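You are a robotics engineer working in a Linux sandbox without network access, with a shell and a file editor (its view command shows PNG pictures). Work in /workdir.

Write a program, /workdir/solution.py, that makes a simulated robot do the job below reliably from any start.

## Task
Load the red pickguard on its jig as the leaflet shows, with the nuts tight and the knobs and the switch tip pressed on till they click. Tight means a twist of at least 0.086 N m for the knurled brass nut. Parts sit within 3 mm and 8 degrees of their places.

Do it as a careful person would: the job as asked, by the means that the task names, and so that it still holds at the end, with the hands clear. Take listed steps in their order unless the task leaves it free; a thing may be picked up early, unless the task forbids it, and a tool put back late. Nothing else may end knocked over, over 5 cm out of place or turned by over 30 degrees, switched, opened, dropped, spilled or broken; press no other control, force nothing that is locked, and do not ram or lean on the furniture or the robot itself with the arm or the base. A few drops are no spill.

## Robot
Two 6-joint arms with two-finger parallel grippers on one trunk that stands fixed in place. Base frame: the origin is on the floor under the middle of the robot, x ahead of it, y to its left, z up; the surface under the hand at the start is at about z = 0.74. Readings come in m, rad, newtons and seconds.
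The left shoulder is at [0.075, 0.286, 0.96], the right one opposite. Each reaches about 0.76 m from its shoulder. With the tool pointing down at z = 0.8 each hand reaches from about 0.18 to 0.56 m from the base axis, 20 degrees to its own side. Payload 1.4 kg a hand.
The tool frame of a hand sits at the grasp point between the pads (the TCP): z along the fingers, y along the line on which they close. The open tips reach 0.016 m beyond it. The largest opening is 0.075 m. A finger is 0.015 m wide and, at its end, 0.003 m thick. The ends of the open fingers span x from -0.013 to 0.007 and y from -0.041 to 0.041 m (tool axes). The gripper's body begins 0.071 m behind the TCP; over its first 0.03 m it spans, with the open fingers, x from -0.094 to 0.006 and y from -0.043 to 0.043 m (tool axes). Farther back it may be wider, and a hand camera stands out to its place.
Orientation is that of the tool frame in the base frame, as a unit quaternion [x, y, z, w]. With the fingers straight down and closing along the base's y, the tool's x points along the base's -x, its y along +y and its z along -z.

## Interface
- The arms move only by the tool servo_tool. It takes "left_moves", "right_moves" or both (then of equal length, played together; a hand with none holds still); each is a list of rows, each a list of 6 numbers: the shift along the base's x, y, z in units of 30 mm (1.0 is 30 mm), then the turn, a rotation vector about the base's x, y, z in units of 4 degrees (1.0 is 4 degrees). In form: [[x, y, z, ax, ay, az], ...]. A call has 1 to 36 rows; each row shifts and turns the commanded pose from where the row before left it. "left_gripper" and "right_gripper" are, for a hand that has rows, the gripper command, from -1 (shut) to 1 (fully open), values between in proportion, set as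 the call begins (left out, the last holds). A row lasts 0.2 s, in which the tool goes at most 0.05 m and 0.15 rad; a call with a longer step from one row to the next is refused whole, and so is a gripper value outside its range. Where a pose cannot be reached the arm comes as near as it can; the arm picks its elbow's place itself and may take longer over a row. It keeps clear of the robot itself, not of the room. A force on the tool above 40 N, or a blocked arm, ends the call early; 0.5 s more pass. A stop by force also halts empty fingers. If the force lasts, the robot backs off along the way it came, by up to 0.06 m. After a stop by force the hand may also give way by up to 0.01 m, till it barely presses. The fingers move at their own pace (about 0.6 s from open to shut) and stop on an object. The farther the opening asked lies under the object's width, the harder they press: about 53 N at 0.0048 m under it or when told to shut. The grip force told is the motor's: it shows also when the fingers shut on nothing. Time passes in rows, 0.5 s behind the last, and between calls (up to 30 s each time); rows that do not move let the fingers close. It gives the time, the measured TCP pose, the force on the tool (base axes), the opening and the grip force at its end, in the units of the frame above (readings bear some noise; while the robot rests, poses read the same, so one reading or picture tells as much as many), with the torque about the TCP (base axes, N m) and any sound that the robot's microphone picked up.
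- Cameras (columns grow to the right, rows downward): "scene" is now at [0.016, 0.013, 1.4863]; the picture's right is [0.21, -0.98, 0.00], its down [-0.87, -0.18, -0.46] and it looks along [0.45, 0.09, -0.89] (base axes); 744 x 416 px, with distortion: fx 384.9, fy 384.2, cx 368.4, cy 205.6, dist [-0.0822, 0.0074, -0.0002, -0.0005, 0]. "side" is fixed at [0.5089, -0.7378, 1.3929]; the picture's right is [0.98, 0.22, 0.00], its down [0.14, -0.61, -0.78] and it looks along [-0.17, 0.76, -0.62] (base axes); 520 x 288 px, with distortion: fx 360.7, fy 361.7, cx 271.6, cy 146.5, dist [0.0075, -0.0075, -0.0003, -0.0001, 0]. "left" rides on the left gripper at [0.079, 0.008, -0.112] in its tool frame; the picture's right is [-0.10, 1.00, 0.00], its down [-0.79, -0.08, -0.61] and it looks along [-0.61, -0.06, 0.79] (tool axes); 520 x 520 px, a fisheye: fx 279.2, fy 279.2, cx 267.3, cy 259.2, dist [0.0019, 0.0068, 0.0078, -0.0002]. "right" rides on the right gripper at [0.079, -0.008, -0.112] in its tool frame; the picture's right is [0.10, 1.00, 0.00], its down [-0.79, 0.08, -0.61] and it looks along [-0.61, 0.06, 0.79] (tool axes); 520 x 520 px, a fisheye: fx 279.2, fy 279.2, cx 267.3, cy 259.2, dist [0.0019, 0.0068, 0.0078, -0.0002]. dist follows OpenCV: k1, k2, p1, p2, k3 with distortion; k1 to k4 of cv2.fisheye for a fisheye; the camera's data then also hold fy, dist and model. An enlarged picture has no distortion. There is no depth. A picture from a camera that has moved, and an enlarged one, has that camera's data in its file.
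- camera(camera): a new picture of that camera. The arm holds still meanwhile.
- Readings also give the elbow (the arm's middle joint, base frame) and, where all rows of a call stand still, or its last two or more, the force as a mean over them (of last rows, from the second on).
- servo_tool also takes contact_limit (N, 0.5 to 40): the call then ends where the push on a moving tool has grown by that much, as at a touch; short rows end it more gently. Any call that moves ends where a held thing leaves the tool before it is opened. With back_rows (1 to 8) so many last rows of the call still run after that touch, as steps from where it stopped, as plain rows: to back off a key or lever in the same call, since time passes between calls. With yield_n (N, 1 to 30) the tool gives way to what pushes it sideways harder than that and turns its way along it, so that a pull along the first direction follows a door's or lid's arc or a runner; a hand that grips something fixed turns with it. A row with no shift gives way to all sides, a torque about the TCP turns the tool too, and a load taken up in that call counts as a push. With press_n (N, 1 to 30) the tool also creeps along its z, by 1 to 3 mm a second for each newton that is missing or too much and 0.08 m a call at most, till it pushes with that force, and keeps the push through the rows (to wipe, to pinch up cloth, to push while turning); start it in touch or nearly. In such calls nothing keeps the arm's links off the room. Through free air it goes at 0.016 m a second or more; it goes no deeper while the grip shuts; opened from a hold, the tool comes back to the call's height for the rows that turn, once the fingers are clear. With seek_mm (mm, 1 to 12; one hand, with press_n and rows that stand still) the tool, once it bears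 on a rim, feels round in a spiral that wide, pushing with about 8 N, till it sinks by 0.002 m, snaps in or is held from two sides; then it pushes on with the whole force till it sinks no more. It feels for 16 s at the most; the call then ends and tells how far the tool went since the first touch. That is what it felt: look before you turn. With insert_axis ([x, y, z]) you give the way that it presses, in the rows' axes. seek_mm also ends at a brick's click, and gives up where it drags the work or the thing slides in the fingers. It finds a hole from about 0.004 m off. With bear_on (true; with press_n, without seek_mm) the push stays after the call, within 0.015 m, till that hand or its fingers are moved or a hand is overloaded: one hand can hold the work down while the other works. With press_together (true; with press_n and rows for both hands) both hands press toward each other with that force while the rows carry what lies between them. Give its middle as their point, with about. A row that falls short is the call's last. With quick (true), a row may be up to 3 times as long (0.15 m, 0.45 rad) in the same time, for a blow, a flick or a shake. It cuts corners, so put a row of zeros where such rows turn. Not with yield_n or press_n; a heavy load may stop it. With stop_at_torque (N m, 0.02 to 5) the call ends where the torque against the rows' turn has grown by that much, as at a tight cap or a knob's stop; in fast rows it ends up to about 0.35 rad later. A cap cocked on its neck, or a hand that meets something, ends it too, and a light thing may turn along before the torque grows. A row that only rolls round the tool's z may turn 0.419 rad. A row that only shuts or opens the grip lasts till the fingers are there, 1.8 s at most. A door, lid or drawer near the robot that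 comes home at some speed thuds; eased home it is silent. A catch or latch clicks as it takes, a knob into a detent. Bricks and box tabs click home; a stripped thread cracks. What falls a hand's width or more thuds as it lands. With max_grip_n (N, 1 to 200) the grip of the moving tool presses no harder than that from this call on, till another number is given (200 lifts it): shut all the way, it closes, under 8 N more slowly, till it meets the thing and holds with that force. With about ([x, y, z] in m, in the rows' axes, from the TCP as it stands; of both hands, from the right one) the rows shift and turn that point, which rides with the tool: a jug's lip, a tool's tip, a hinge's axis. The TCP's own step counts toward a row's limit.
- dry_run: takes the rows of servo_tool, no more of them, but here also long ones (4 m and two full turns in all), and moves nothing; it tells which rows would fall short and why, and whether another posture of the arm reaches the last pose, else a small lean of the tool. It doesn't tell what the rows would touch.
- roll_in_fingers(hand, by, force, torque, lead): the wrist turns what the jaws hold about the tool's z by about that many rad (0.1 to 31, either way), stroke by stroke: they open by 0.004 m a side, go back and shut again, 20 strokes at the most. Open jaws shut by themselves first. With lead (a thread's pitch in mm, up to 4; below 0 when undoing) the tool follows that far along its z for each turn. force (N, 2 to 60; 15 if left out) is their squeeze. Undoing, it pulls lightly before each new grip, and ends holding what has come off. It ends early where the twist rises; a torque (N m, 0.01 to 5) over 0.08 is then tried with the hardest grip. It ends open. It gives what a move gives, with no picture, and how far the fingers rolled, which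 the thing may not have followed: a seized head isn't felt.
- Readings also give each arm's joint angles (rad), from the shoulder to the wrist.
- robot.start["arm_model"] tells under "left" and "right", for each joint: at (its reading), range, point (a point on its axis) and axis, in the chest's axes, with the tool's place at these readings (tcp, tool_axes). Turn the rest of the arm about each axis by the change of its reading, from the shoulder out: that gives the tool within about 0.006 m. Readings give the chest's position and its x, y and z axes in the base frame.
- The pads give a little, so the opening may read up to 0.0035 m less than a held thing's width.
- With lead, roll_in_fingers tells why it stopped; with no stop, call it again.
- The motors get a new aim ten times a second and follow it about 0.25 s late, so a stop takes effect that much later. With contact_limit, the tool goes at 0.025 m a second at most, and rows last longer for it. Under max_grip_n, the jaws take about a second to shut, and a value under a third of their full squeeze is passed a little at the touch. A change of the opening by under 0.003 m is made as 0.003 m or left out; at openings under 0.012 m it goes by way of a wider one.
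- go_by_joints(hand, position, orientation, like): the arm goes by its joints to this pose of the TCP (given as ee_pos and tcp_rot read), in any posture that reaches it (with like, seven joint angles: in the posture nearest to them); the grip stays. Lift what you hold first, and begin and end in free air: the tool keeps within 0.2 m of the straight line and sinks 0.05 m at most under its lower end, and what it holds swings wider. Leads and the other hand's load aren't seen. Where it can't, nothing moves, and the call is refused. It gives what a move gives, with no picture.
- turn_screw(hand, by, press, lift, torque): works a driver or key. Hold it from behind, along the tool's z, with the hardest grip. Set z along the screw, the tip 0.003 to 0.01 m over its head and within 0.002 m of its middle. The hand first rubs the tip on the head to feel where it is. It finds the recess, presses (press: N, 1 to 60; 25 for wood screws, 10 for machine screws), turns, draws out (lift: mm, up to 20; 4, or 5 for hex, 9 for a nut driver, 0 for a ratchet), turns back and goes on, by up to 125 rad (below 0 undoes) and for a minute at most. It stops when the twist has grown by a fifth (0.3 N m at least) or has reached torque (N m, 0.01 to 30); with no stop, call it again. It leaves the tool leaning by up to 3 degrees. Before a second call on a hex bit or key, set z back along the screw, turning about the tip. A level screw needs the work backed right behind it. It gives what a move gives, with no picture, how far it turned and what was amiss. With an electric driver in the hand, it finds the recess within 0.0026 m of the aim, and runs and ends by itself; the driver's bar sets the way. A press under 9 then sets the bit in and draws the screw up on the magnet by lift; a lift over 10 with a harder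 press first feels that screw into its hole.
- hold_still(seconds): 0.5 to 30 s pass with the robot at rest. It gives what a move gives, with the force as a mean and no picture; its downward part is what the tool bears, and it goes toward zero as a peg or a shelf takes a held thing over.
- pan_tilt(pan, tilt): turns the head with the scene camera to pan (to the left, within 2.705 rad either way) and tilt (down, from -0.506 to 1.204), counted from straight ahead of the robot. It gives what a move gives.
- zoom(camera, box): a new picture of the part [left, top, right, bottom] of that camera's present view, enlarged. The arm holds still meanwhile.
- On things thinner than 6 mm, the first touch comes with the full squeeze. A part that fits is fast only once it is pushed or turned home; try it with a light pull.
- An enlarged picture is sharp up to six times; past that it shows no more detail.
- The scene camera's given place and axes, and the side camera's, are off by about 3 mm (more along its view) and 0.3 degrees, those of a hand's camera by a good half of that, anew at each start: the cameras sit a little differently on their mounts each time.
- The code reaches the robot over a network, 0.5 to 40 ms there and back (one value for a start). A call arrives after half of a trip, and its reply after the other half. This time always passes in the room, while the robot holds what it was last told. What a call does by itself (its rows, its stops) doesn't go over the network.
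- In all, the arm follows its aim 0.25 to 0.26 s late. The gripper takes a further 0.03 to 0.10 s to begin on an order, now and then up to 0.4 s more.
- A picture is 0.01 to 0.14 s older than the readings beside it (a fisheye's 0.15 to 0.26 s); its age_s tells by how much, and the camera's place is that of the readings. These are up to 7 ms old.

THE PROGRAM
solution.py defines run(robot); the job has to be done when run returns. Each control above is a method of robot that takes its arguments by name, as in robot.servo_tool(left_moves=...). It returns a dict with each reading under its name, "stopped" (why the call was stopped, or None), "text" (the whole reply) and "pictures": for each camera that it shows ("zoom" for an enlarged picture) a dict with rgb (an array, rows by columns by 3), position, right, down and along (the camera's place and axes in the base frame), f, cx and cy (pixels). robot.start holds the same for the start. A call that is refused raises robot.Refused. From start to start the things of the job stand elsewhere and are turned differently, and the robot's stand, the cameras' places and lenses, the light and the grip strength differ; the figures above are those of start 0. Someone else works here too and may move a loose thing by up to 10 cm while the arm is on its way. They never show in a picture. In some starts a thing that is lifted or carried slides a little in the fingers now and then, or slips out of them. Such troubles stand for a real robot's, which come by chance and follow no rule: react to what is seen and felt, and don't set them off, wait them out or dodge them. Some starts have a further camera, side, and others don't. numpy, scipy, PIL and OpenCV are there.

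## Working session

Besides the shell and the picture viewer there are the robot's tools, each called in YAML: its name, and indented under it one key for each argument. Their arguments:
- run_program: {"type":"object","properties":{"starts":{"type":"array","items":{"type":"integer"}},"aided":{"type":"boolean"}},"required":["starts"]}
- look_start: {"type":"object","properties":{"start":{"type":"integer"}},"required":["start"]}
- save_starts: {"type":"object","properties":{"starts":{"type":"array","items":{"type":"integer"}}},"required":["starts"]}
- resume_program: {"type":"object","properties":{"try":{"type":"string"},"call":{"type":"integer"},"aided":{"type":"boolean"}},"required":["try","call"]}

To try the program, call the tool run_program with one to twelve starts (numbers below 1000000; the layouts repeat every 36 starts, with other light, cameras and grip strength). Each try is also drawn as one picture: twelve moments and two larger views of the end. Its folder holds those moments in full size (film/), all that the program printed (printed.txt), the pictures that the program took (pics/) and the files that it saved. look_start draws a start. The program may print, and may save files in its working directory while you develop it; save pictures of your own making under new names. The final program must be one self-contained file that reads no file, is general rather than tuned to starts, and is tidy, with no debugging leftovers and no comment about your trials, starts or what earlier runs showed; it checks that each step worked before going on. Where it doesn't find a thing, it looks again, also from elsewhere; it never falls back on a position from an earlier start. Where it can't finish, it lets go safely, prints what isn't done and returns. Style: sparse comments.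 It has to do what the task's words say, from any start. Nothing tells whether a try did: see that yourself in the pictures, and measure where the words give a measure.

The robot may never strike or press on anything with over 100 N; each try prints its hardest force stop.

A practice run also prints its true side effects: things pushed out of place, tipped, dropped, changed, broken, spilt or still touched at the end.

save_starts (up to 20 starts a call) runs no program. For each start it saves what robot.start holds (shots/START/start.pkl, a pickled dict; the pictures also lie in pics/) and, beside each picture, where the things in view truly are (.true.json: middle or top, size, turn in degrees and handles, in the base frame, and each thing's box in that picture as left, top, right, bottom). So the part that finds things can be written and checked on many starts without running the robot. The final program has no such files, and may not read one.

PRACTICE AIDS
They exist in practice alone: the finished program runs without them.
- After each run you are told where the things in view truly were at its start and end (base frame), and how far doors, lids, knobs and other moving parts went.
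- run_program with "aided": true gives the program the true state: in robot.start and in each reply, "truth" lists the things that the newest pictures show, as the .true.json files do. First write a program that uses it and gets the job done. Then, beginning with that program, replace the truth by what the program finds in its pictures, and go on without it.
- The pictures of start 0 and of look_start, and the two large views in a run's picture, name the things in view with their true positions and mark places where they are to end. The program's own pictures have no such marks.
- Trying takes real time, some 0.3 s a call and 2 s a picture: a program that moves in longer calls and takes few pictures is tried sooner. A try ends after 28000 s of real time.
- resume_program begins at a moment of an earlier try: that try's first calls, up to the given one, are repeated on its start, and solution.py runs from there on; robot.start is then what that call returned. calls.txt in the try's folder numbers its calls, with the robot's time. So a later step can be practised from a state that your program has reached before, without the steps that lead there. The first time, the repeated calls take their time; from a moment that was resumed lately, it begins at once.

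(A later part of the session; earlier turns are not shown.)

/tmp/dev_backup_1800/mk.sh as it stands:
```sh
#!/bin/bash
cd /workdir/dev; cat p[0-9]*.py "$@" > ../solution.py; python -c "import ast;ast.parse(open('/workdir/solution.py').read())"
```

```bash
cd /workdir/dev; wc p*.py; cat mk.sh; cat p8_job.py
```

```text
   142    724   4799 p0_kin.py
    68    420   3377 p1_cam.py
   141    715   5274 p2_shape.py
   118    859   5884 p3_fit.py
   171   1333   9394 p4_things.py
    68    423   3241 p5_find.py
   129    859   7278 p5_g_detect.py
   254   1587  12790 p6_arm.py
   269   1870  14725 p7_plan.py
   321   2134  18281 p8_job.py
   412   2305  21218 p9_job.py
    11     35    344 p9z_run.py
  2104  13264 106605 total
#!/bin/bash
cd /workdir/dev; cat p[0-9]*.py "$@" > ../solution.py
[ $# -gt 0 ] && sed -i 's/^                return thing$/                thing.merit = merit; return thing/' ../solution.py
python -c "import ast;ast.parse(open('/workdir/solution.py').read())"


# From the jig's middle: the bench's corners, and where other people's things and the wall stand, with their heights.
BENCH_LOW, BENCH_HIGH = np.array([-0.225, -0.425]), np.array([0.35, 0.4])
NEIGHBOURS = [((-1, 0.41), (1, 2), 0.02), ((0.04, 0.42), (1, 2), 0.09), ((0.16, 0.44), (1, 2), 0.27),
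              ((-1, -2), (1, -0.43), 0.06), ((0.1, -2), (1, -0.422), 0.12), ((0.14, -2), (1, -0.58), 0.27),
              ((0.365, -2), (1, 2), 1.0)]

# Each step: kind, where on the jig, and in mm the height of its base when home and where it first touches.
Step = namedtuple("Step", "kind spot seat entry")
STEPS = ([Step(COIL, spot, -8.0, 0.0) for spot in COIL_SPOTS] + [Step(COVER, spot, -5.0, 10.3) for spot in COIL_SPOTS]
         + [Step(POT, spot, -8.0, 0.0) for spot in POT_SPOTS] + [Step(SWITCH, SWITCH_SPOT, -24.0, 0.0)]
         + [Step(GUARD, (0, 0, 0), 5.0, 28.0)] + [Step(NUT, spot, 13.0, 28.0) for spot in POT_SPOTS]
         + [Step(KNOB, spot, 13.7, 28.0) for spot in POT_SPOTS] + [Step(TIP, SWITCH_SPOT, 13.5, 21.7)])
GUARD_TOP = 0.0073
TIGHT = 0.16


def above(T, height):
    return shifted(T, [0, 0, height])


class Bench:
    """What is known of the things on the bench, and the ways of looking at them."""

    def __init__(self, robot):
        self.robot = robot
        self.arms = [Arm(robot, side) for side in SIDES]
        self.active, self.load, self.hold, self.started, self.way_back = None, None, None, None, []
        self.loose, self.mounted, self.fixtures, self.gone, self.failures = [], [], {}, [], 0

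    def things(self):
        return self.mounted + self.loose + list(self.fixtures.values())

    def relief(self, *without):
        return Relief(self.ground, [thing for thing in self.things() if thing not in without and thing is not self.load])

    def missing(self):
        names = [step.kind.name for step in STEPS[len(self.mounted) - 1:]]
        for thing in self.loose:
            names.remove(thing.name)
        return names

    def park(self):
        arm = self.active
        if arm:
            arm.drift = np.eye(4)
            try:
                path = route(arm, PARKED[arm.side], self.relief(), arm.opening)
            except Failed:
                arm.follow(self.way_back)
                path = route(arm, PARKED[arm.side], self.relief(), arm.opening)
            if not arm.follow(path):
                raise Failed("the %s arm was stopped on its way" % arm.side)
            self.active = None

    def travel(self, arm, T, opening=None):
        if self.active is not arm:
            self.park()
            self.active = arm
        load = apply(self.hold, self.load.shape.corners) if self.load else None
        widest = arm.width if self.load else max(arm.opening, opening or 0)
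        path = route(arm, arm.joints(T), self.relief(), widest, load)
        self.way_back = path[::-1] + [arm.q]
        if not arm.follow(path, still=3, **({} if opening is None else arm.grip_options(opening))):
            raise Failed("the %s arm was stopped on its way" % arm.side)

    def scene_view(self, middle=None, zoom=4.0):
        if middle is None:
            view = self.wide = View(self.robot.camera(camera="scene")["pictures"]["scene"])
        else:
            size = np.array([self.wide.w, self.wide.h])
            middle = np.clip(middle, size / zoom / 2, size - size / zoom / 2)
            frame = np.r_[middle - size / zoom / 2, middle + size / zoom / 2]
            view = View(self.robot.zoom(camera="scene", box=frame.tolist())["pictures"]["zoom"])
        view.T = self.scene_error @ view.T
        return view

    def find_jig(self):
        self.jig, self.scene_error = Thing(JIG, flat_pose(0.45, 0.1, JIG_TOP, 0)), np.eye(4)
        for pan in (0.15, -0.3, 0.6):
            self.robot.pan_tilt(pan=pan, tilt=1.05)
            flat = level_view([self.scene_view()], JIG_TOP, (0.1, -0.5), (0.85, 0.7), 0.0015)
            start = best_shift(flat, [turned(self.jig.pose, a, self.jig.centre()) for a in np.arange(-5, 6) * 0.03],
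                               lambda *_: JIG.shape.edges, 0.35, 2)[1]
            views = [self.scene_view(self.wide.project(apply(start, [dx, 0, 0])), 4.4) for dx in (-0.08, 0.08)]
            fit = fit_pose(views, lambda *_: JIG.shape.edges, start, start, [0.01] * 3 + [0.008, 0.008, 0.03], (16, 12, 8, 5, 3, 2.5))
            if fit.support > 0.4:
                break
        else:
            raise Failed("the jig is not in view")
        self.wood = wood_tone(self.wide, Thing(JIG, fit.pose))
        self.lay_out(flat_pose(*fit.pose[:2, 3], JIG_TOP, yaw_of(fit.pose)))
        self.scene_error = self.jig.pose @ inv(fit.pose)

    def lay_out(self, T):
        self.jig.pose, self.mounted = T, [self.jig]
        self.low, self.high = T[:2, 3] + BENCH_LOW, T[:2, 3] + BENCH_HIGH
        self.ground = np.full(MAP_SIZE, TABLE, np.float32)
        for low, high, height in NEIGHBOURS:
            (x0, y0), (x1, y1) = np.maximum(map_cells(T[:2, 3] + [low, high]), 0)
            self.ground[x0:x1, y0:y1] = TABLE + height

    def bench_views(self):
        """Enlarged pictures from the head that together show the whole bench."""
        wide = self.scene_view()
        grid = np.mgrid[self.low[0]:self.high[0] + 0.04:0.02, self.low[1] - 0.03:self.high[1] + 0.04:0.02].reshape(2, -1).T
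        uv = wide.project(raised(grid[grid[:, 0] > SLAB_HIGH[0] + 0.02], TABLE))
        tile, views = np.array([wide.w, wide.h]) / 4 - 14, []
        for row in np.arange(uv[:, 1].min(), uv[:, 1].max(), tile[1]):
            band = uv[(uv[:, 1] > row - 8) & (uv[:, 1] < row + tile[1] + 8), 0]
            views += [self.scene_view(np.array([column, row]) + tile / 2) for column in np.arange(band.min(), band.max(), tile[0])]
        return views

    def find_large(self, flat, kind, place, turns, reach):
        thing = Thing(kind, self.jig.pose @ pose(place))
        tries = [turned(thing.pose, a, thing.pose[:3, 3]) for a in turns]
        thing.pose = best_shift(flat, tries, lambda view, T: visible_edges(view, thing, T, self.things()), reach, 2)[1]
        fit = fit_thing(flat, thing, self.things(), world_prior(thing.pose, [0.005, 0.005, 0.0005], [0.002, 0.002, 0.05]), (6, 4, 2.5, 2.5))
        thing.pose = fit.pose
        return thing, fit.support

    def survey(self):
        """Finds all that is not on the jig anew, with the head's camera."""
        self.park()
        views, known = self.bench_views(), self.loose
        self.loose = [self.started] if self.started else []
        flat = level_view(views, TABLE, self.low - 0.03, self.high + 0.05, 0.001)
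        for name in ("leaflet", "bar"):
            self.fixtures.pop(name, None)
        if GUARD.name in self.missing():
            guard, support = self.find_large(flat, GUARD, (0, 0.15, -0.0085), np.arange(-20, 21) * 0.03, 0.3)
            if support > 0.4:
                self.loose.append(guard)
                self.fixtures["stand"] = Thing(STAND, guard.pose)
        self.fixtures["leaflet"] = self.find_large(flat, LEAFLET, (0.18, 0, -0.03), np.arange(-8, 9) * 0.02, 0.16)[0]
        bar, support = self.find_large(flat, BAR, (-0.12, -0.24, -0.03), np.arange(0, PI, 0.04), 0.15)
        if support > 0.3:
            self.fixtures["bar"] = bar
        self.search(views, self.low, self.high, self.wood)
        self.loose = [thing for thing in self.loose if thing.kind is GUARD or not thing.near(self.gone, 0.005)]
        for thing in known:
            out_of_sight = self.hidden(apply(thing.pose, thing.shape.corners)).mean() > 0.2
            if out_of_sight and thing.name in self.missing() and not thing.near(self.loose, 0.015):
                self.loose.append(thing)

    def hidden(self, pts):
        """Which points the head can't see."""
        eye = self.wide.T[:3, 3]
        return np.any([SLAB.hides(eye, pts)] + [thing.shape.hides(apply(inv(thing.pose), eye), apply(inv(thing.pose), pts))
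                                               for thing in [self.jig, *self.fixtures.values()]], 0)

    def search(self, views, low, high, wood):
        for support in [None] + [thing for thing in self.things() if thing.name in TOPS]:
            corners = np.array([low, high]) if support is None else apply(support.pose, support.shape.corners)[:, :2]
            start, end = np.maximum(low, corners.min(0)), np.minimum(high, corners.max(0))
            if self.missing() and (end - start > 0.01).all():
                self.loose += find_parts(views, start, end, self.missing(), self.things(), wood, support)

    def viewpoints(self, arm, points, line):
        """For each point a random tool pose whose camera sees it along line, and which of these poses are safe."""
        tools = random_tools(len(points), 0.9)
        turns, distances = tools[:, :3, :3], np.linspace(0.2, 0.3, len(points))
        tools[:, :3, 3] = points - np.einsum("nij,nj->ni", turns, CAMERA_PLACE + np.outer(distances, line))
        q = arm.rough_joints(tools)
        keep = np.flatnonzero((joint_margin(q) > 0.12) & (q[:, 2] > 0.9) & (turns[:, 2] @ line < -0.55))
        clear = self.relief().room(tools[keep], FULL_OPENING, 25) > 0.04
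        return tools, keep[clear & (body_gap(arm, tools[keep], FULL_OPENING) > 0.03)]

    def go_over(self, point, slant=0.05):
        """Brings a hand's camera over a point, as nearly at this slant as it gets; gives that arm, if there is one."""
        line, options = unit(np.array([-0.26, 0, 0.97])), []
        for arm in self.arms:
            tools, keep = self.viewpoints(arm, np.tile(point, (4000, 1)), line)
            costs = (np.abs(np.arccos(-tools[keep, 2, :3] @ line) - slant)
                     + 0.05 * np.abs(arm.rough_joints(tools[keep])[:, 5]) + 0.15 * (arm is not self.active))
            options += [(cost, arm, T) for cost, T in zip(costs, tools[keep])]
        if options:
            _, arm, T = min(options, key=lambda option: option[0])
            arm.drift = np.eye(4)
            self.travel(arm, T, FULL_OPENING)
            return arm

    def look_round(self, name=None):
        """Looks for missing parts with the hands' cameras where the head can't see; for a named one, everywhere."""
        relief, patch, places = self.relief(), np.mgrid[-0.05:0.06:0.02, -0.06:0.07:0.02, 0:1].reshape(3, -1).T, []
        for x in np.linspace(self.low[0] + 0.055, self.high[0] - 0.06, 4):
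            for y in np.linspace(self.low[1] + 0.07, self.high[1] - 0.07, 6):
                pts = patch + [x, y, TABLE]
                if np.mean(relief.height(pts, 1) < TABLE + 0.05) > 0.3:
                    places.append((np.mean(self.hidden(pts) & (relief.height(pts, 1) < TABLE + 0.002)) < 0.15, y > 0.1, x, y))
        if name and self.gone and self.gone[-1].name == name:
            places.append((False, -1, *self.gone[-1].centre()[:2]))
        for plain, _, x, y in sorted(places):
            enough = any(thing.name == name for thing in self.loose) if name else plain or not self.missing()
            if enough:
                return
            point = np.array([x, y, TABLE])
            if arm := self.go_over(point):
                self.search([arm.picture(point, 0.125)], np.maximum(self.low, point[:2] - 0.1),
                            np.minimum(self.high, point[:2] + 0.1), arm.wood)

    def fit_mounted(self, view, point, shift, turn, reach=0.0, reaches=(18, 12, 8, 5, 3, 2.5)):
        """Fits the jig with what is on it to a picture; the pose that it gives is that of point."""
        frame = start = pose(point)
        samples = np.vstack([carried(visible_edges(view, thing, thing.pose, self.things()), inv(frame) @ thing.pose)
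                             for thing in self.mounted])
        if reach:
            tries = [above(turned(frame, a, point), h) for a in np.arange(-2, 3) * turn / 2 for h in (-0.7 * reach, 0, 0.7 * reach)]
            start = best_shift(view, tries, lambda *_: samples, 2.2 * reach, 4)[1]
        return fit_pose([view], lambda *_: samples, frame if start is None else start, frame, [shift] * 3 + [turn] * 3, reaches)

    def calibrate(self, arm):
        """Looks at the jig from many sides to learn where this arm's hand truly is."""
        points = self.jig.pose[:3, 3] + np.random.default_rng(2).uniform([-0.1, -0.07, 0], [0.06, 0.07, 0], (3000, 3))
        tools, keep = self.viewpoints(arm, points, np.array([-0.48, 0, 0.88]))
        q = arm.rough_joints(tools)
        chosen = [keep[np.abs(q[keep, 4:]).sum(1).argmin()]]
        while len(chosen) < 9:
            gaps = np.linalg.norm((q[keep, None] - q[chosen]) * [3, 1.5, 1, 1, 1, 0.7], axis=-1).min(1)
            chosen.append(keep[gaps.argmax()])
        sightings, good, woods, here = [], [], [], q[chosen[0]]
        while chosen:
            i = chosen.pop(int(np.abs(q[chosen] - here).max(1).argmin()))
            here = q[i]
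            try:
                self.travel(arm, tools[i], FULL_OPENING)
            except Failed:
                continue
            view, sure = arm.picture(points[i], 0.12), len(good) >= 4
            fit = self.fit_mounted(view, points[i], 0.03, 0.03 if sure else 0.11, 0.006 if sure else 0.018)
            if fit.support > 0.45 and fit.count > 80:
                spread = np.linalg.inv(fit.info + np.eye(6)) + np.diag([0.0003] * 3 + [0.0015] * 3) ** 2
                sightings.append((fit.support, view, inv(view.T) @ fit.pose, pose(points[i]), np.linalg.inv(np.linalg.cholesky(spread))))
                good = [seen[1:] for seen in sightings if seen[0] > 0.8 * max(seen[0] for seen in sightings)]
                woods.append(wood_tone(view, self.jig))
                misfit = arm.calibrate(good)
        if len(good) < 5 or misfit > 2.5:
            raise Failed("the %s hand's camera can't make out the jig" % arm.side)
        arm.wood = np.median(woods, 0)

    def match(self, view, thing, kind, reach, span):
        """The best fit of a kind near where a thing is known to be, turned by up to span."""
        others, step = [other for other in self.things() if other is not thing], min(0.003 / kind.shape.radius, 0.26)
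        trial = Thing(kind, thing.pose if kind is thing.kind else flat_pose(*thing.centre()[:2], self.level(thing), yaw_of(thing.pose)))
        turns = np.arange(-int(span / step), int(span / step) + 1) * step
        starts = [best_shift(view, [turned(trial.pose, a, trial.centre()) for a in group],
                             lambda view, T: visible_edges(view, trial, T, others), reach)
                  for group in np.array_split(turns, int(np.ceil(len(turns) / max(3, len(turns) / 8))))]
        starts = [trial.pose] + [T for _, T in sorted(starts, key=lambda pair: -pair[0])[:3] if T is not None]
        return max((fit_thing(view, trial, others, world_prior(T, [0.005, 0.005, 0.0015], [0.008, 0.008, 0.1]), (10, 7, 5, 3, 2.5), T)
                    for T in starts), key=lambda fit: fit.support)

    def level(self, thing):
        return apply(thing.pose, thing.shape.corners)[:, 2].min()

    def see_loose(self, arm, thing, reach=0.014):
        """Looks at a thing under the hand and corrects its pose."""
        view = arm.picture(thing.centre(), thing.shape.radius + reach + 0.006)
        fit = self.match(view, thing, thing.kind, reach, PI if thing.kind is POT else 0.1 * (thing.kind.period > 0))
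        if fit.support < 0.37:
            self.forget(thing)
        thing.pose = fit.pose

    def inspect(self, thing, reach=0.014):
        """Looks at a thing from above, where it shows best whether it stands or lies, and which way round."""
        arm = self.go_over(thing.centre())
        if arm:
            view = arm.picture(thing.centre(), thing.shape.radius + reach + 0.012)
            kinds = [thing.kind] + [kind for kind in PARTS + FALLEN if part_name(kind) == thing.name and kind is not thing.kind]
            fits = [(self.match(view, thing, kind, reach, kind.period / 2), kind) for kind in kinds]
            fit, kind = max(fits, key=lambda pair: pair[0].support - 0.12 * any(pair[1] is kind for kind in FALLEN))
            if fit.support < 0.37 or colour_misfit(view, Thing(kind, fit.pose), arm.wood) > 16:
                self.forget(thing)
            thing.become(kind, fit.pose)

    def forget(self, thing):
        self.loose.remove(thing)
        self.gone.append(thing)
        self.started = None if thing is self.started else self.started
        raise Failed("the %s is not where it was" % thing.name)

    def see_held(self, view, wide=False):
        """Corrects where the part lies in the fingers."""
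        thing, frame = self.load, view.tool @ pose((0, 0, 0.01))
        if view.width < 0.003:
            raise Failed("the %s has slipped out" % thing.name)
        inner = inv(frame) @ view.tool @ self.hold

        def edges(view, T):
            return carried(visible_edges(view, thing, T @ inner, self.things()), inner)

        fit = fit_pose([view], edges, frame, frame, [0.0007] * 3 + [0.02] * 3, (18, 13, 9, 6, 4, 2.5) if wide else (8, 5, 3, 2.5))
        thing.pose = fit.pose @ inner
        self.hold = inv(view.tool) @ thing.pose
        return fit

    def refit(self, view, thing):
        """Corrects the place and heading of a part that stands on the jig, within the play that it has there."""
        sigma = world_prior(thing.pose, [0.0005, 0.0005, 0.00005], [0.0005, 0.0005, 0.02])
        fit = fit_thing(view, thing, self.things(), sigma, (6, 4, 3, 2.5))
        if fit.support > 0.4 and fit.count > 50 and norm(fit.pose[:2, 3] - thing.seat[:2, 3]) < 0.0015:
            thing.pose = fit.pose

    def sight(self, arm, point, radius, target=None, wide=False):
        """One picture that ties the hand to the jig, and the held part to the hand."""
        view = arm.picture(point, radius)
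        if self.load:
            self.load.pose = view.tool @ self.hold
        fit = self.fit_mounted(view, point, 0.002, 0.004)
        if fit.support < 0.3:
            fit = self.fit_mounted(view, point, 0.004, 0.004, 0.004)
        if fit.support < 0.3:
            raise Failed("the jig can't be made out")
        arm.drift = pose(point) @ inv(fit.pose) @ arm.drift
        arm.place_view(view)
        if self.load:
            self.see_held(view, wide)
        if target:
            self.refit(view, target)
        return view
```

```bash
cd /workdir/dev; cat p9_job.py p9z_run.py
```

```text
class Job(Bench):
    """The handling of the parts."""

    def free_spots(self, kind, relief, turns, count=16):
        pts = np.mgrid[self.low[0] + 0.035:self.high[0] - 0.15:0.01, self.low[1] + 0.075:self.high[1] - 0.07:0.01].reshape(2, -1).T
        cells = map_cells(pts)
        room = cv2.distanceTransform((relief.heights < TABLE + 0.002).astype(np.uint8), cv2.DIST_L2, 5)[cells[:, 0], cells[:, 1]] * CELL
        room = np.minimum(room, 0.06) * (pts[:, 0] > SLAB_HIGH[0] + 0.05) - np.linalg.norm(kind.shape.corners[:, :2], axis=1).max()
        spots = []
        while room.max() > 0.005 and len(spots) < count:
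            spots.append(pts[room.argmax()])
            room[np.linalg.norm(pts - spots[-1], axis=1) < 0.07] = 0
        return np.array([flat_pose(x, y, TABLE, a) for x, y in spots for a in turns]).reshape(-1, 4, 4)

    def plan(self, thing, step, seat, *without):
        """The next carry that brings a part nearer to its seat; one that lies is first stood up."""
        kind, relief = thing.kind, self.relief(thing, self.beneath(seat), *without)
        span = 2 * PI if kind.upright else kind.period or 0.1
        spots = self.free_spots(kind, relief, np.arange(0, span, max(span, PI) / 12))
        if kind.upright:
            tilts, lowered = np.radians([0, 8, 15, 24]), 0.0015
            leaning = [pose((0, 0, -(kind.upright.shape.corners @ R[2]).min() - lowered), R)
                       for R in (rot(tilt * unit(rotvec(kind.rest[:3, :3]))) for tilt in tilts)]
            places = self.free_spots(kind.upright, relief, np.arange(0, 2 * PI, PI / 9), 9)
            goals = (places[:, None] @ leaning).reshape(-1, 4, 4) @ inv(kind.rest)
        else:
            lowered = -max(0.0, 1 - step.seat - min(grip.tips for grip in kind.grips)) * MM
            goals = np.array([seat @ pose((0, 0, -lowered), rot_z(a)) for a in np.arange(0, 2 * PI - 0.01, kind.period or PI / 12)])

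        def last(arm, grasps):
            if kind is NUT:
                return 0.4 * np.maximum(1.2 - np.nan_to_num(arm.rough_joints(goals[:, None] @ grasps.poses)[..., 5]), 0)
            return np.tile(4 * tilts ** 2, len(places))[:, None] if kind.upright else np.zeros((1, 1))

        for awkward in (False, True):
            if leg := plan_legs(self.arms, self.grasps(kind, awkward), thing.pose, goals, spots, relief, last):
                return leg._replace(goal=above(leg.goal, lowered * leg.final))

    def grasps(self, kind, awkward):
        """After a failure the costs are stirred, so that another grasp gets its turn."""
        grasps = grasps_of(kind, awkward)
        stir = np.random.default_rng(self.failures).uniform(0, 0.25 * self.failures, len(grasps.costs))
        return grasps._replace(costs=grasps.costs + stir - stir.min())

    def plan_direct(self, thing, goals, *without):
        return plan_legs(self.arms, self.grasps(thing.kind, True), thing.pose, goals, [], self.relief(thing, *without))

    def grasp(self, leg, thing):
        """Tells whether the fingers took hold of the part; not if it lies otherwise than was planned for."""
        arm, planned = leg.arm, thing.pose
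        arm.drift = np.eye(4)
        self.travel(arm, above(thing.pose @ leg.grasp, HOVER), gape(leg.width))
        self.see_loose(arm, thing)
        if (np.abs(difference(planned, thing.pose)) > [0.008] * 3 + [0.2] * 3).any():
            return False
        T = thing.pose @ leg.grasp
        if leg.width > 0.06:
            clear = apply(thing.pose, thing.shape.corners)[:, 2].max() - hand_in(T[None], 0)[0, :, 2].min() + 0.004
            arm.move(above(T, clear))
            arm.settle(above(T, clear))
            self.see_loose(arm, thing, 0.005)
            T = thing.pose @ leg.grasp
            arm.settle(above(T, clear), within=0.0007)
        arm.move(above(T, 0.004), 0.008)
        arm.move(T)
        arm.settle(T)
        arm.grip(0)
        if not min(leg.width - 0.004, 0.008 if leg.cost >= 2 else 1) < arm.width < leg.width + 0.003:
            raise Failed("the fingers did not close on the %s" % thing.name)
        hold = inv(arm.tool()) @ thing.pose
        self.load, self.hold = thing, shifted(hold, [0, inv(leg.grasp)[1, 3] - hold[1, 3], 0])
        return True

    def pick(self, leg, thing):
        arm = leg.arm
        if self.grasp(leg, thing):
            arm.move(above(arm.tool(), HOVER), still=2)
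            self.see_held(arm.picture(apply(arm.tool() @ self.hold, thing.shape.centre), thing.shape.radius + 0.008), True)
        return self.load is thing

    def let_go(self, arm):
        if self.load:
            self.load.pose = arm.tool() @ self.hold
        arm.follow([arm.q])
        arm.grip(arm.width + 0.011)
        self.load = None
        arm.move(above(arm.tool(), HOVER), 0.008, still=2)

    def set_down(self, arm, goal):
        thing = self.load
        self.travel(arm, above(goal, HOVER) @ inv(self.hold))
        arm.move(above(goal, 0.003) @ inv(self.hold), 0.008)
        arm.follow(arm.line(above(goal, -0.002) @ inv(self.hold), 0.003))
        self.let_go(arm)
        thing.pose = flat_pose(*thing.pose[:2, 3], goal[2, 3] if thing.kind is GUARD else TABLE, yaw_of(thing.pose))

    def put_aside(self, arm):
        """Takes the held part up and puts it on a free spot; the pickguard goes back on its stand."""
        arm.move(above(arm.tool(), HOVER), 0.006)
        if self.load.kind is GUARD:
            return self.set_down(arm, self.fixtures["stand"].pose)
        relief = self.relief()
        spots = self.free_spots(self.load.kind, relief, np.arange(0, 2 * PI, PI / 12))
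        costs = ease(arm, spots @ inv(self.hold), gape(arm.width), relief) if len(spots) else [np.inf]
        if not np.isfinite(min(costs)):
            raise Failed("there is no room to put the %s down" % self.load.name)
        self.set_down(arm, spots[np.argmin(costs)])

    def stand_up(self, arm, goal):
        thing, kind, self.hold = self.load, self.load.kind, self.hold @ self.load.kind.rest
        thing.become(kind.upright, thing.pose @ kind.rest)
        self.set_down(arm, goal @ kind.rest)
        self.inspect(thing)

    def carry_over(self, leg):
        thing = self.load
        self.set_down(leg.arm, leg.goal)
        if leg.cost >= 1:
            self.inspect(thing, 0.025)

    def slide(self, thing):
        """Draws a part over the bench with the shut fingers behind it; where they catch it only slightly, they bear down."""
        arm, T, depth, shift = plan_slide(self.arms, thing, self.relief(thing), self.low[0])
        planned, force, arm.drift = thing.centre(), 3.0 * (depth < 0.006), np.eye(4)
        self.travel(arm, above(T, HOVER), 0.0)
        self.see_loose(arm, thing)
        T = shifted(T, thing.centre() - planned)
        arm.move(above(T, 0.003), 0.008)
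        arm.bear([arm.joints(T)] * 3, np.linspace(0, force, 3), FINGERTIP)
        for stage in np.linspace(0, 1.1, 3 * int(norm(shift) / 0.015) + 4)[1:].reshape(-1, 3):
            if arm.lost or (apply(arm.tool(), FINGERTIP) - apply(T, FINGERTIP))[2] < -0.007:
                break
            arm.bear([arm.joints(shifted(T, s * shift)) for s in stage], force, FINGERTIP)
        thing.pose = shifted(thing.pose, 0.8 * (arm.tool() - T)[:3, 3] * [1, 1, 0])
        arm.move(above(arm.tool(), HOVER), 0.008)
        self.inspect(thing, 0.03)

    def make_way(self, thing, step, seat):
        """Moves another part that is in the way of this one, or else slides this one to where it can be grasped."""
        def gap(other):
            return min(norm(other.centre() - point) for point in (thing.centre(), seat[:3, 3]))

        for other in sorted((other for other in self.loose if other is not thing and other.kind is not GUARD), key=gap)[:4]:
            if self.plan(thing, step, seat, other):
                spots = self.free_spots(other.kind, self.relief(), np.arange(0, 2 * PI, PI / 6), 8)
                if len(spots) and (leg := self.plan_direct(other, spots)):
                    return self.pick(leg, other) and self.carry_over(leg)
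        self.slide(thing)

    def descend(self, arm, level, force):
        """Straight down till the part's base is at this level, with a push."""
        T = arm.tool()
        depth = (T @ self.hold)[2, 3] - level
        path = [arm.joints(above(T, -d)) for d in np.linspace(0, depth, int(abs(depth) / 0.003) + 3)[1:]]
        if not arm.bear(path, np.linspace(0, force, len(path)), self.hold[:3, 3], 2):
            raise Failed("the %s arm was stopped" % arm.side)

    def beneath(self, seat):
        """The part that one with this seat goes onto."""
        near = [thing for thing in self.mounted[1:] if thing.kind is not GUARD and norm(thing.pose[:2, 3] - seat[:2, 3]) < 0.005]
        return near[0] if near else None

    def insert(self, arm, step):
        """Brings the held part into its pocket or onto the part beneath."""
        thing, depth, target = self.load, (step.entry - step.seat) * MM, self.beneath(self.load.seat)
        relative = inv(target.seat) @ thing.seat if target else None
        reach, radius = thing.shape.radius if thing.kind.period else 0.0, thing.shape.radius + 0.035
        goal, sunk = above(thing.seat, depth), 0.0
        self.travel(arm, above(goal, 0.02) @ inv(self.hold))
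        arm.move(above(goal, 0.009) @ inv(self.hold), still=2)
        self.sight(arm, goal[:3, 3], radius, target, True)
        for attempt, offset in enumerate(np.repeat([0, 0.6, -0.6, 1.3, -1.3], 2) * MM):
            if attempt or thing.pose[2, 2] < np.cos(0.04):
                arm.move(above(goal, 0.005) @ inv(self.hold))
            arm.settle(goal, self.hold, 0.0008, reach, 0.003)
            view = self.sight(arm, goal[:3, 3], radius, target)
            thing.seat = target.pose @ relative if target else thing.seat
            goal = above(thing.seat, depth)
            # A part that rested on the rim but seemed lower is that much nearer to the camera than it looks.
            ray = (goal - view.T)[:3, 3]
            aim = shifted(goal, unit(ray * [1, 1, 0]) * offset - attempt % 2 * np.clip(sunk, -0.002, 0.002) * ray / ray[2])
            arm.settle(aim, self.hold, 0.0004, reach, 0.002, 8)
            if arm.feel(aim, self.hold, reach, 0.002):
                self.descend(arm, *((thing.seat[2, 3] + 0.002, 0.0) if thing.kind is NUT else (thing.seat[2, 3] - 0.001, 1.5)))
            drift = arm.drift
            self.sight(arm, goal[:3, 3], radius)
            if thing.kind is not NUT:
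                arm.drift = drift
            sunk = goal[2, 3] - thing.pose[2, 3]
            if sunk > min(0.6 * depth, depth - 0.005):
                return
        raise Failed("the %s does not go into its place" % thing.name)

    def clicked(self):
        return any(word in arm.heard for arm in self.arms for word in ("snap", "click"))

    def press(self, arm):
        """Pushes the held part on, harder and harder, till it clicks."""
        for force in (5, 9, 13, 17, 21, 25 + 2 * self.failures):
            if not self.clicked():
                self.descend(arm, (arm.tool() @ self.hold)[2, 3] - 0.002, force)
        self.let_go(arm)
        if not self.clicked():
            raise Failed("the %s does not click" % self.started.name)

    def start_nut(self, arm):
        """Gives the held nut its first turn; one that slides over the thread is upside down, and is put aside."""
        nut, seat = self.load, self.load.seat
        if arm.feel(above(seat, -0.002), self.hold, 0.0, 0.002, 6):
            self.sight(arm, seat[:3, 3], 0.04)
            if nut.pose[2, 3] < seat[2, 3] - 0.0035:
                self.started = None
                self.put_aside(arm)
                return nut.become(NUT_UPSIDE_DOWN, pose(nut.pose[:3, 3], rot_z(PI)))
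        P, angles = arm.tool() @ self.hold, -0.07 * np.arange(1, 50)
        T = flat_pose(*seat[:2, 3], P[2, 3], yaw_of(P)) @ inv(self.hold)
        tools = np.array([turned(T, a, seat[:3, 3]) for a in angles])
        free = np.isfinite(ease(arm, tools, 0.029, self.relief(self.beneath(seat)), 0.006)) & (joint_margin(arm.rough_joints(tools)) > 0.07)
        arm.swing(T, np.r_[seat[:2, 3], P[2, 3]], angles[max(0, np.r_[free, False].argmin() - 1)], 4.0)
        self.let_go(arm)
        nut.pose = seat

    def tighten(self, nut):
        """Turns a nut that is on its thread stroke by stroke, the last ones in short parts, till the twist rises."""
        axis = np.r_[nut.seat[:2, 3], JIG_TOP + GUARD_TOP + 0.002]
        arm, first, angle = longest_stroke(self.arms, axis, 0.029, self.relief(nut, self.beneath(nut.seat)), self.active)
        self.travel(arm, above(first, HOVER), 0.027)
        arm.move(above(first, 0.003))
        parts, earlier = int(np.ceil(angle / 0.42)), []
        for stroke in range(int(60 / angle) + 2):
            if stroke < 2 or stroke % 2:
                arm.settle(first, reach=0.0)
                view = self.sight(arm, axis, 0.04)
                nut.pose = fit_thing(view, nut, self.things(), [0.0004, 0.0004, 0.003] + [0.01] * 3, (14, 9, 5, 3)).pose
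            arm.settle(first, within=0.0007, reach=0.0)
            arm.grip(0)
            if not 0.011 < arm.width < 0.017:
                raise Failed("the fingers did not close on the nut")
            T, twists = above(first, (arm.tool() - first)[2, 3]), np.full(parts, 0.1)
            if (stroke + 1) * angle < 22 and nut.pose[2, 3] > JIG_TOP + GUARD_TOP + 0.002:
                arm.swing(T, axis, -angle, 4.0)
            else:
                usual = np.median(earlier, 0) if len(earlier) > 1 else twists.copy()
                for i in range(parts):
                    if not arm.swing(turned(T, -i * angle / parts, axis), axis, -angle / parts, 4.0):
                        break
                    twists[i] = arm.twist
                    if arm.twist > usual[i] + TIGHT and arm.steady_twist() > usual[i] + TIGHT:
                        return self.let_go(arm)
                earlier.append(twists)
            arm.follow([arm.q])
            arm.grip(0.027)
            back = wrap(yaw_of(first) - yaw_of(arm.tool()) - angle / 2) + angle / 2
            arm.swing(above(turned(first, -back, axis), 0.002), axis, back)
        raise Failed("the nut does not get tight")

    def lay_guard(self, arm):
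        seat = self.load.seat
        point, inner = apply(seat, [-0.04, 0.02, 0.02]), pose((-0.03, -0.02, 0))
        self.travel(arm, above(seat, 0.045) @ inv(self.hold))
        self.sight(arm, point, 0.2, wide=True)
        for height, within in ((0.034, 0.001), (0.027, 0.0006), (0.017, 0.0006), (0.012, 0.0004)):
            arm.move(above(seat, height) @ inv(self.hold), 0.004, still=2)
            self.sight(arm, point, 0.2)
            arm.settle(above(seat, height) @ inner, self.hold @ inner, within, 0.1)
            self.sight(arm, point, 0.2)
        arm.move(above(seat, -0.002) @ inv(self.hold), 0.002, still=2)
        self.sight(arm, point, 0.2)

    def check_seated(self):
        """Looks at the part that was just let go, and counts it as done if it sits in its place."""
        thing = self.started
        seat = thing.pose = thing.seat if thing.kind is not NUT else pose(np.r_[thing.seat[:2, 3], JIG_TOP + GUARD_TOP])
        view = self.sight(self.active, seat[:3, 3], thing.shape.radius + 0.035)
        fit = fit_thing(view, thing, self.things(), [0.001, 0.001, 0.002] + [0.03] * 3, (14, 9, 5, 3, 2.5))
        miss = difference(seat, fit.pose)
        if fit.support < 0.3 or norm(miss[:3]) > 0.0025 or norm(miss[3:5]) > 0.08:
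            thing.pose = fit.pose
            raise Failed("the %s does not sit in its place" % thing.name)
        thing.pose = above(seat, miss[2] * (not thing.kind.period or thing.kind is GUARD))
        self.refit(view, thing)
        self.loose.remove(thing)
        self.mounted.append(thing)
        self.started = None

    def mount(self, arm, step, seat):
        thing, self.load.seat = self.load, seat
        for each in self.arms:
            each.heard = ""
        if step.kind is GUARD:
            self.lay_guard(arm)
        else:
            self.insert(arm, step)
        self.started = thing
        if step.kind is NUT:
            self.start_nut(arm)
            if thing.kind is NUT_UPSIDE_DOWN:
                return
            self.tighten(thing)
        elif step.kind in (KNOB, TIP):
            self.press(arm)
        else:
            self.let_go(arm)
        self.check_seated()

    def resume(self, step):
        """Looks how a part stands that was left at its seat, and finishes it; else it is to be picked up again."""
        thing, seat = self.started, self.started.seat
        view = self.sight(self.go_over(seat[:3, 3], 0.5), seat[:3, 3], thing.shape.radius + 0.035)
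        starts = [above(seat, h * MM) for h in np.arange(-6 * (step.kind is NUT), step.entry - step.seat + 2, 3)]
        fit = max((fit_thing(view, thing, self.things(), [0.002, 0.002, 0.002, 0.1, 0.1, 0.05], (14, 9, 6, 4, 2.5), T) for T in starts),
                  key=lambda fit: fit.support)
        if fit.support < 0.37:
            self.forget(thing)
        thing.pose, miss = fit.pose, difference(seat, fit.pose)
        on_post = norm(miss[:2]) < 0.002 and miss[2] < 0.006
        if on_post and step.kind is NUT:
            self.tighten(thing)
        elif on_post and step.kind in (KNOB, TIP):
            thing.pose = above(seat, miss[2])
            leg = self.plan_direct(thing, thing.pose[None], self.beneath(seat))
            if not (leg and self.grasp(leg, thing)):
                raise Failed("the %s can't be pressed on" % thing.name)
            self.press(leg.arm)
        elif norm(miss[:3]) > 0.0025 or norm(miss[3:5]) > 0.08:
            self.started = None
            return
        self.check_seated()

    def do(self, step):
        seat = self.jig.pose @ flat_pose(step.spot[0] * MM, step.spot[1] * MM, step.seat * MM, np.radians(step.spot[2]))
        done, handled = len(self.mounted), self.started
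        if self.started:
            self.resume(step)
        for _ in range(14):
            if len(self.mounted) > done:
                return
            parts = sorted((thing for thing in self.loose if thing.name == step.kind.name),
                           key=lambda thing: (thing is not handled, thing.pose[0, 3]))
            if not parts:
                raise Failed("the %s is not to be found" % step.kind.name)
            plans = ((thing, self.plan(thing, step, seat)) for thing in parts)
            thing, leg = next((pair for pair in plans if pair[1]), (parts[0], None))
            if thing is not handled and thing.kind is not GUARD and (self.failures or thing.kind.upright):
                self.inspect(thing)
            elif leg is None:
                self.make_way(thing, step, seat)
            elif self.pick(leg, thing):
                if not leg.final:
                    self.carry_over(leg)
                elif thing.kind.upright:
                    self.stand_up(leg.arm, leg.goal)
                else:
                    self.mount(leg.arm, step, leg.goal)
            handled = thing
        if len(self.mounted) == done:
            raise Failed("the %s can't be brought to the jig" % step.kind.name)

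    def free_hand(self):
        """Puts down what the hand still holds, and takes the hand up."""
        arm, thing = self.active, self.load
        if arm is None:
            return
        slipped = arm.width < 0.004 or "left the tool" in str(arm.stop)
        arm.resync()
        if thing and slipped:
            self.load, thing.pose = None, arm.tool() @ self.hold
            if thing.seat is not None and norm((thing.pose - thing.seat)[:2, 3]) < 0.01:
                self.started = thing
            elif thing is not self.started:
                self.loose.remove(thing)
        if self.load and thing is not self.started:
            self.put_aside(arm)
        elif self.load or slipped or arm.opening < 0.001 or self.relief().room(arm.tool()[None], arm.width)[0] < 0.015:
            self.let_go(arm)

    def withdraw(self):
        for way_out in (self.free_hand, lambda: self.load and self.let_go(self.active), self.park):
            try:
                way_out()
            except (Failed, self.robot.Refused) as failure:
                print("Trouble:", failure)

    def prepare(self):
        for arm in self.arms:
            arm.follow(eased(arm.q, PARKED[arm.side], arm.side))
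        self.find_jig()
        self.survey()
        for arm in self.arms:
            self.calibrate(arm)
        self.look_round()

    def work(self):
        self.prepare()
        while len(self.mounted) <= len(STEPS):
            step = STEPS[len(self.mounted) - 1]
            try:
                if self.failures:
                    self.free_hand()
                    if not self.started:
                        self.survey()
                        self.look_round(step.kind.name)
                self.do(step)
                self.failures = 0
            except (Failed, self.robot.Refused) as failure:
                print("Trouble:", failure)
                self.failures += 1
                if self.failures > 6:
                    raise
        self.park()


def run(robot):
    job = Job(robot)
    try:
        job.work()
        print("Done: the pickguard is loaded.")
    except (Failed, robot.Refused) as failure:
        print("Stopped:", failure)
        job.withdraw()
        print("Not done:", ", ".join(step.kind.name for step in STEPS[max(len(job.mounted) - 1, 0):]) or "parking the arm")
```

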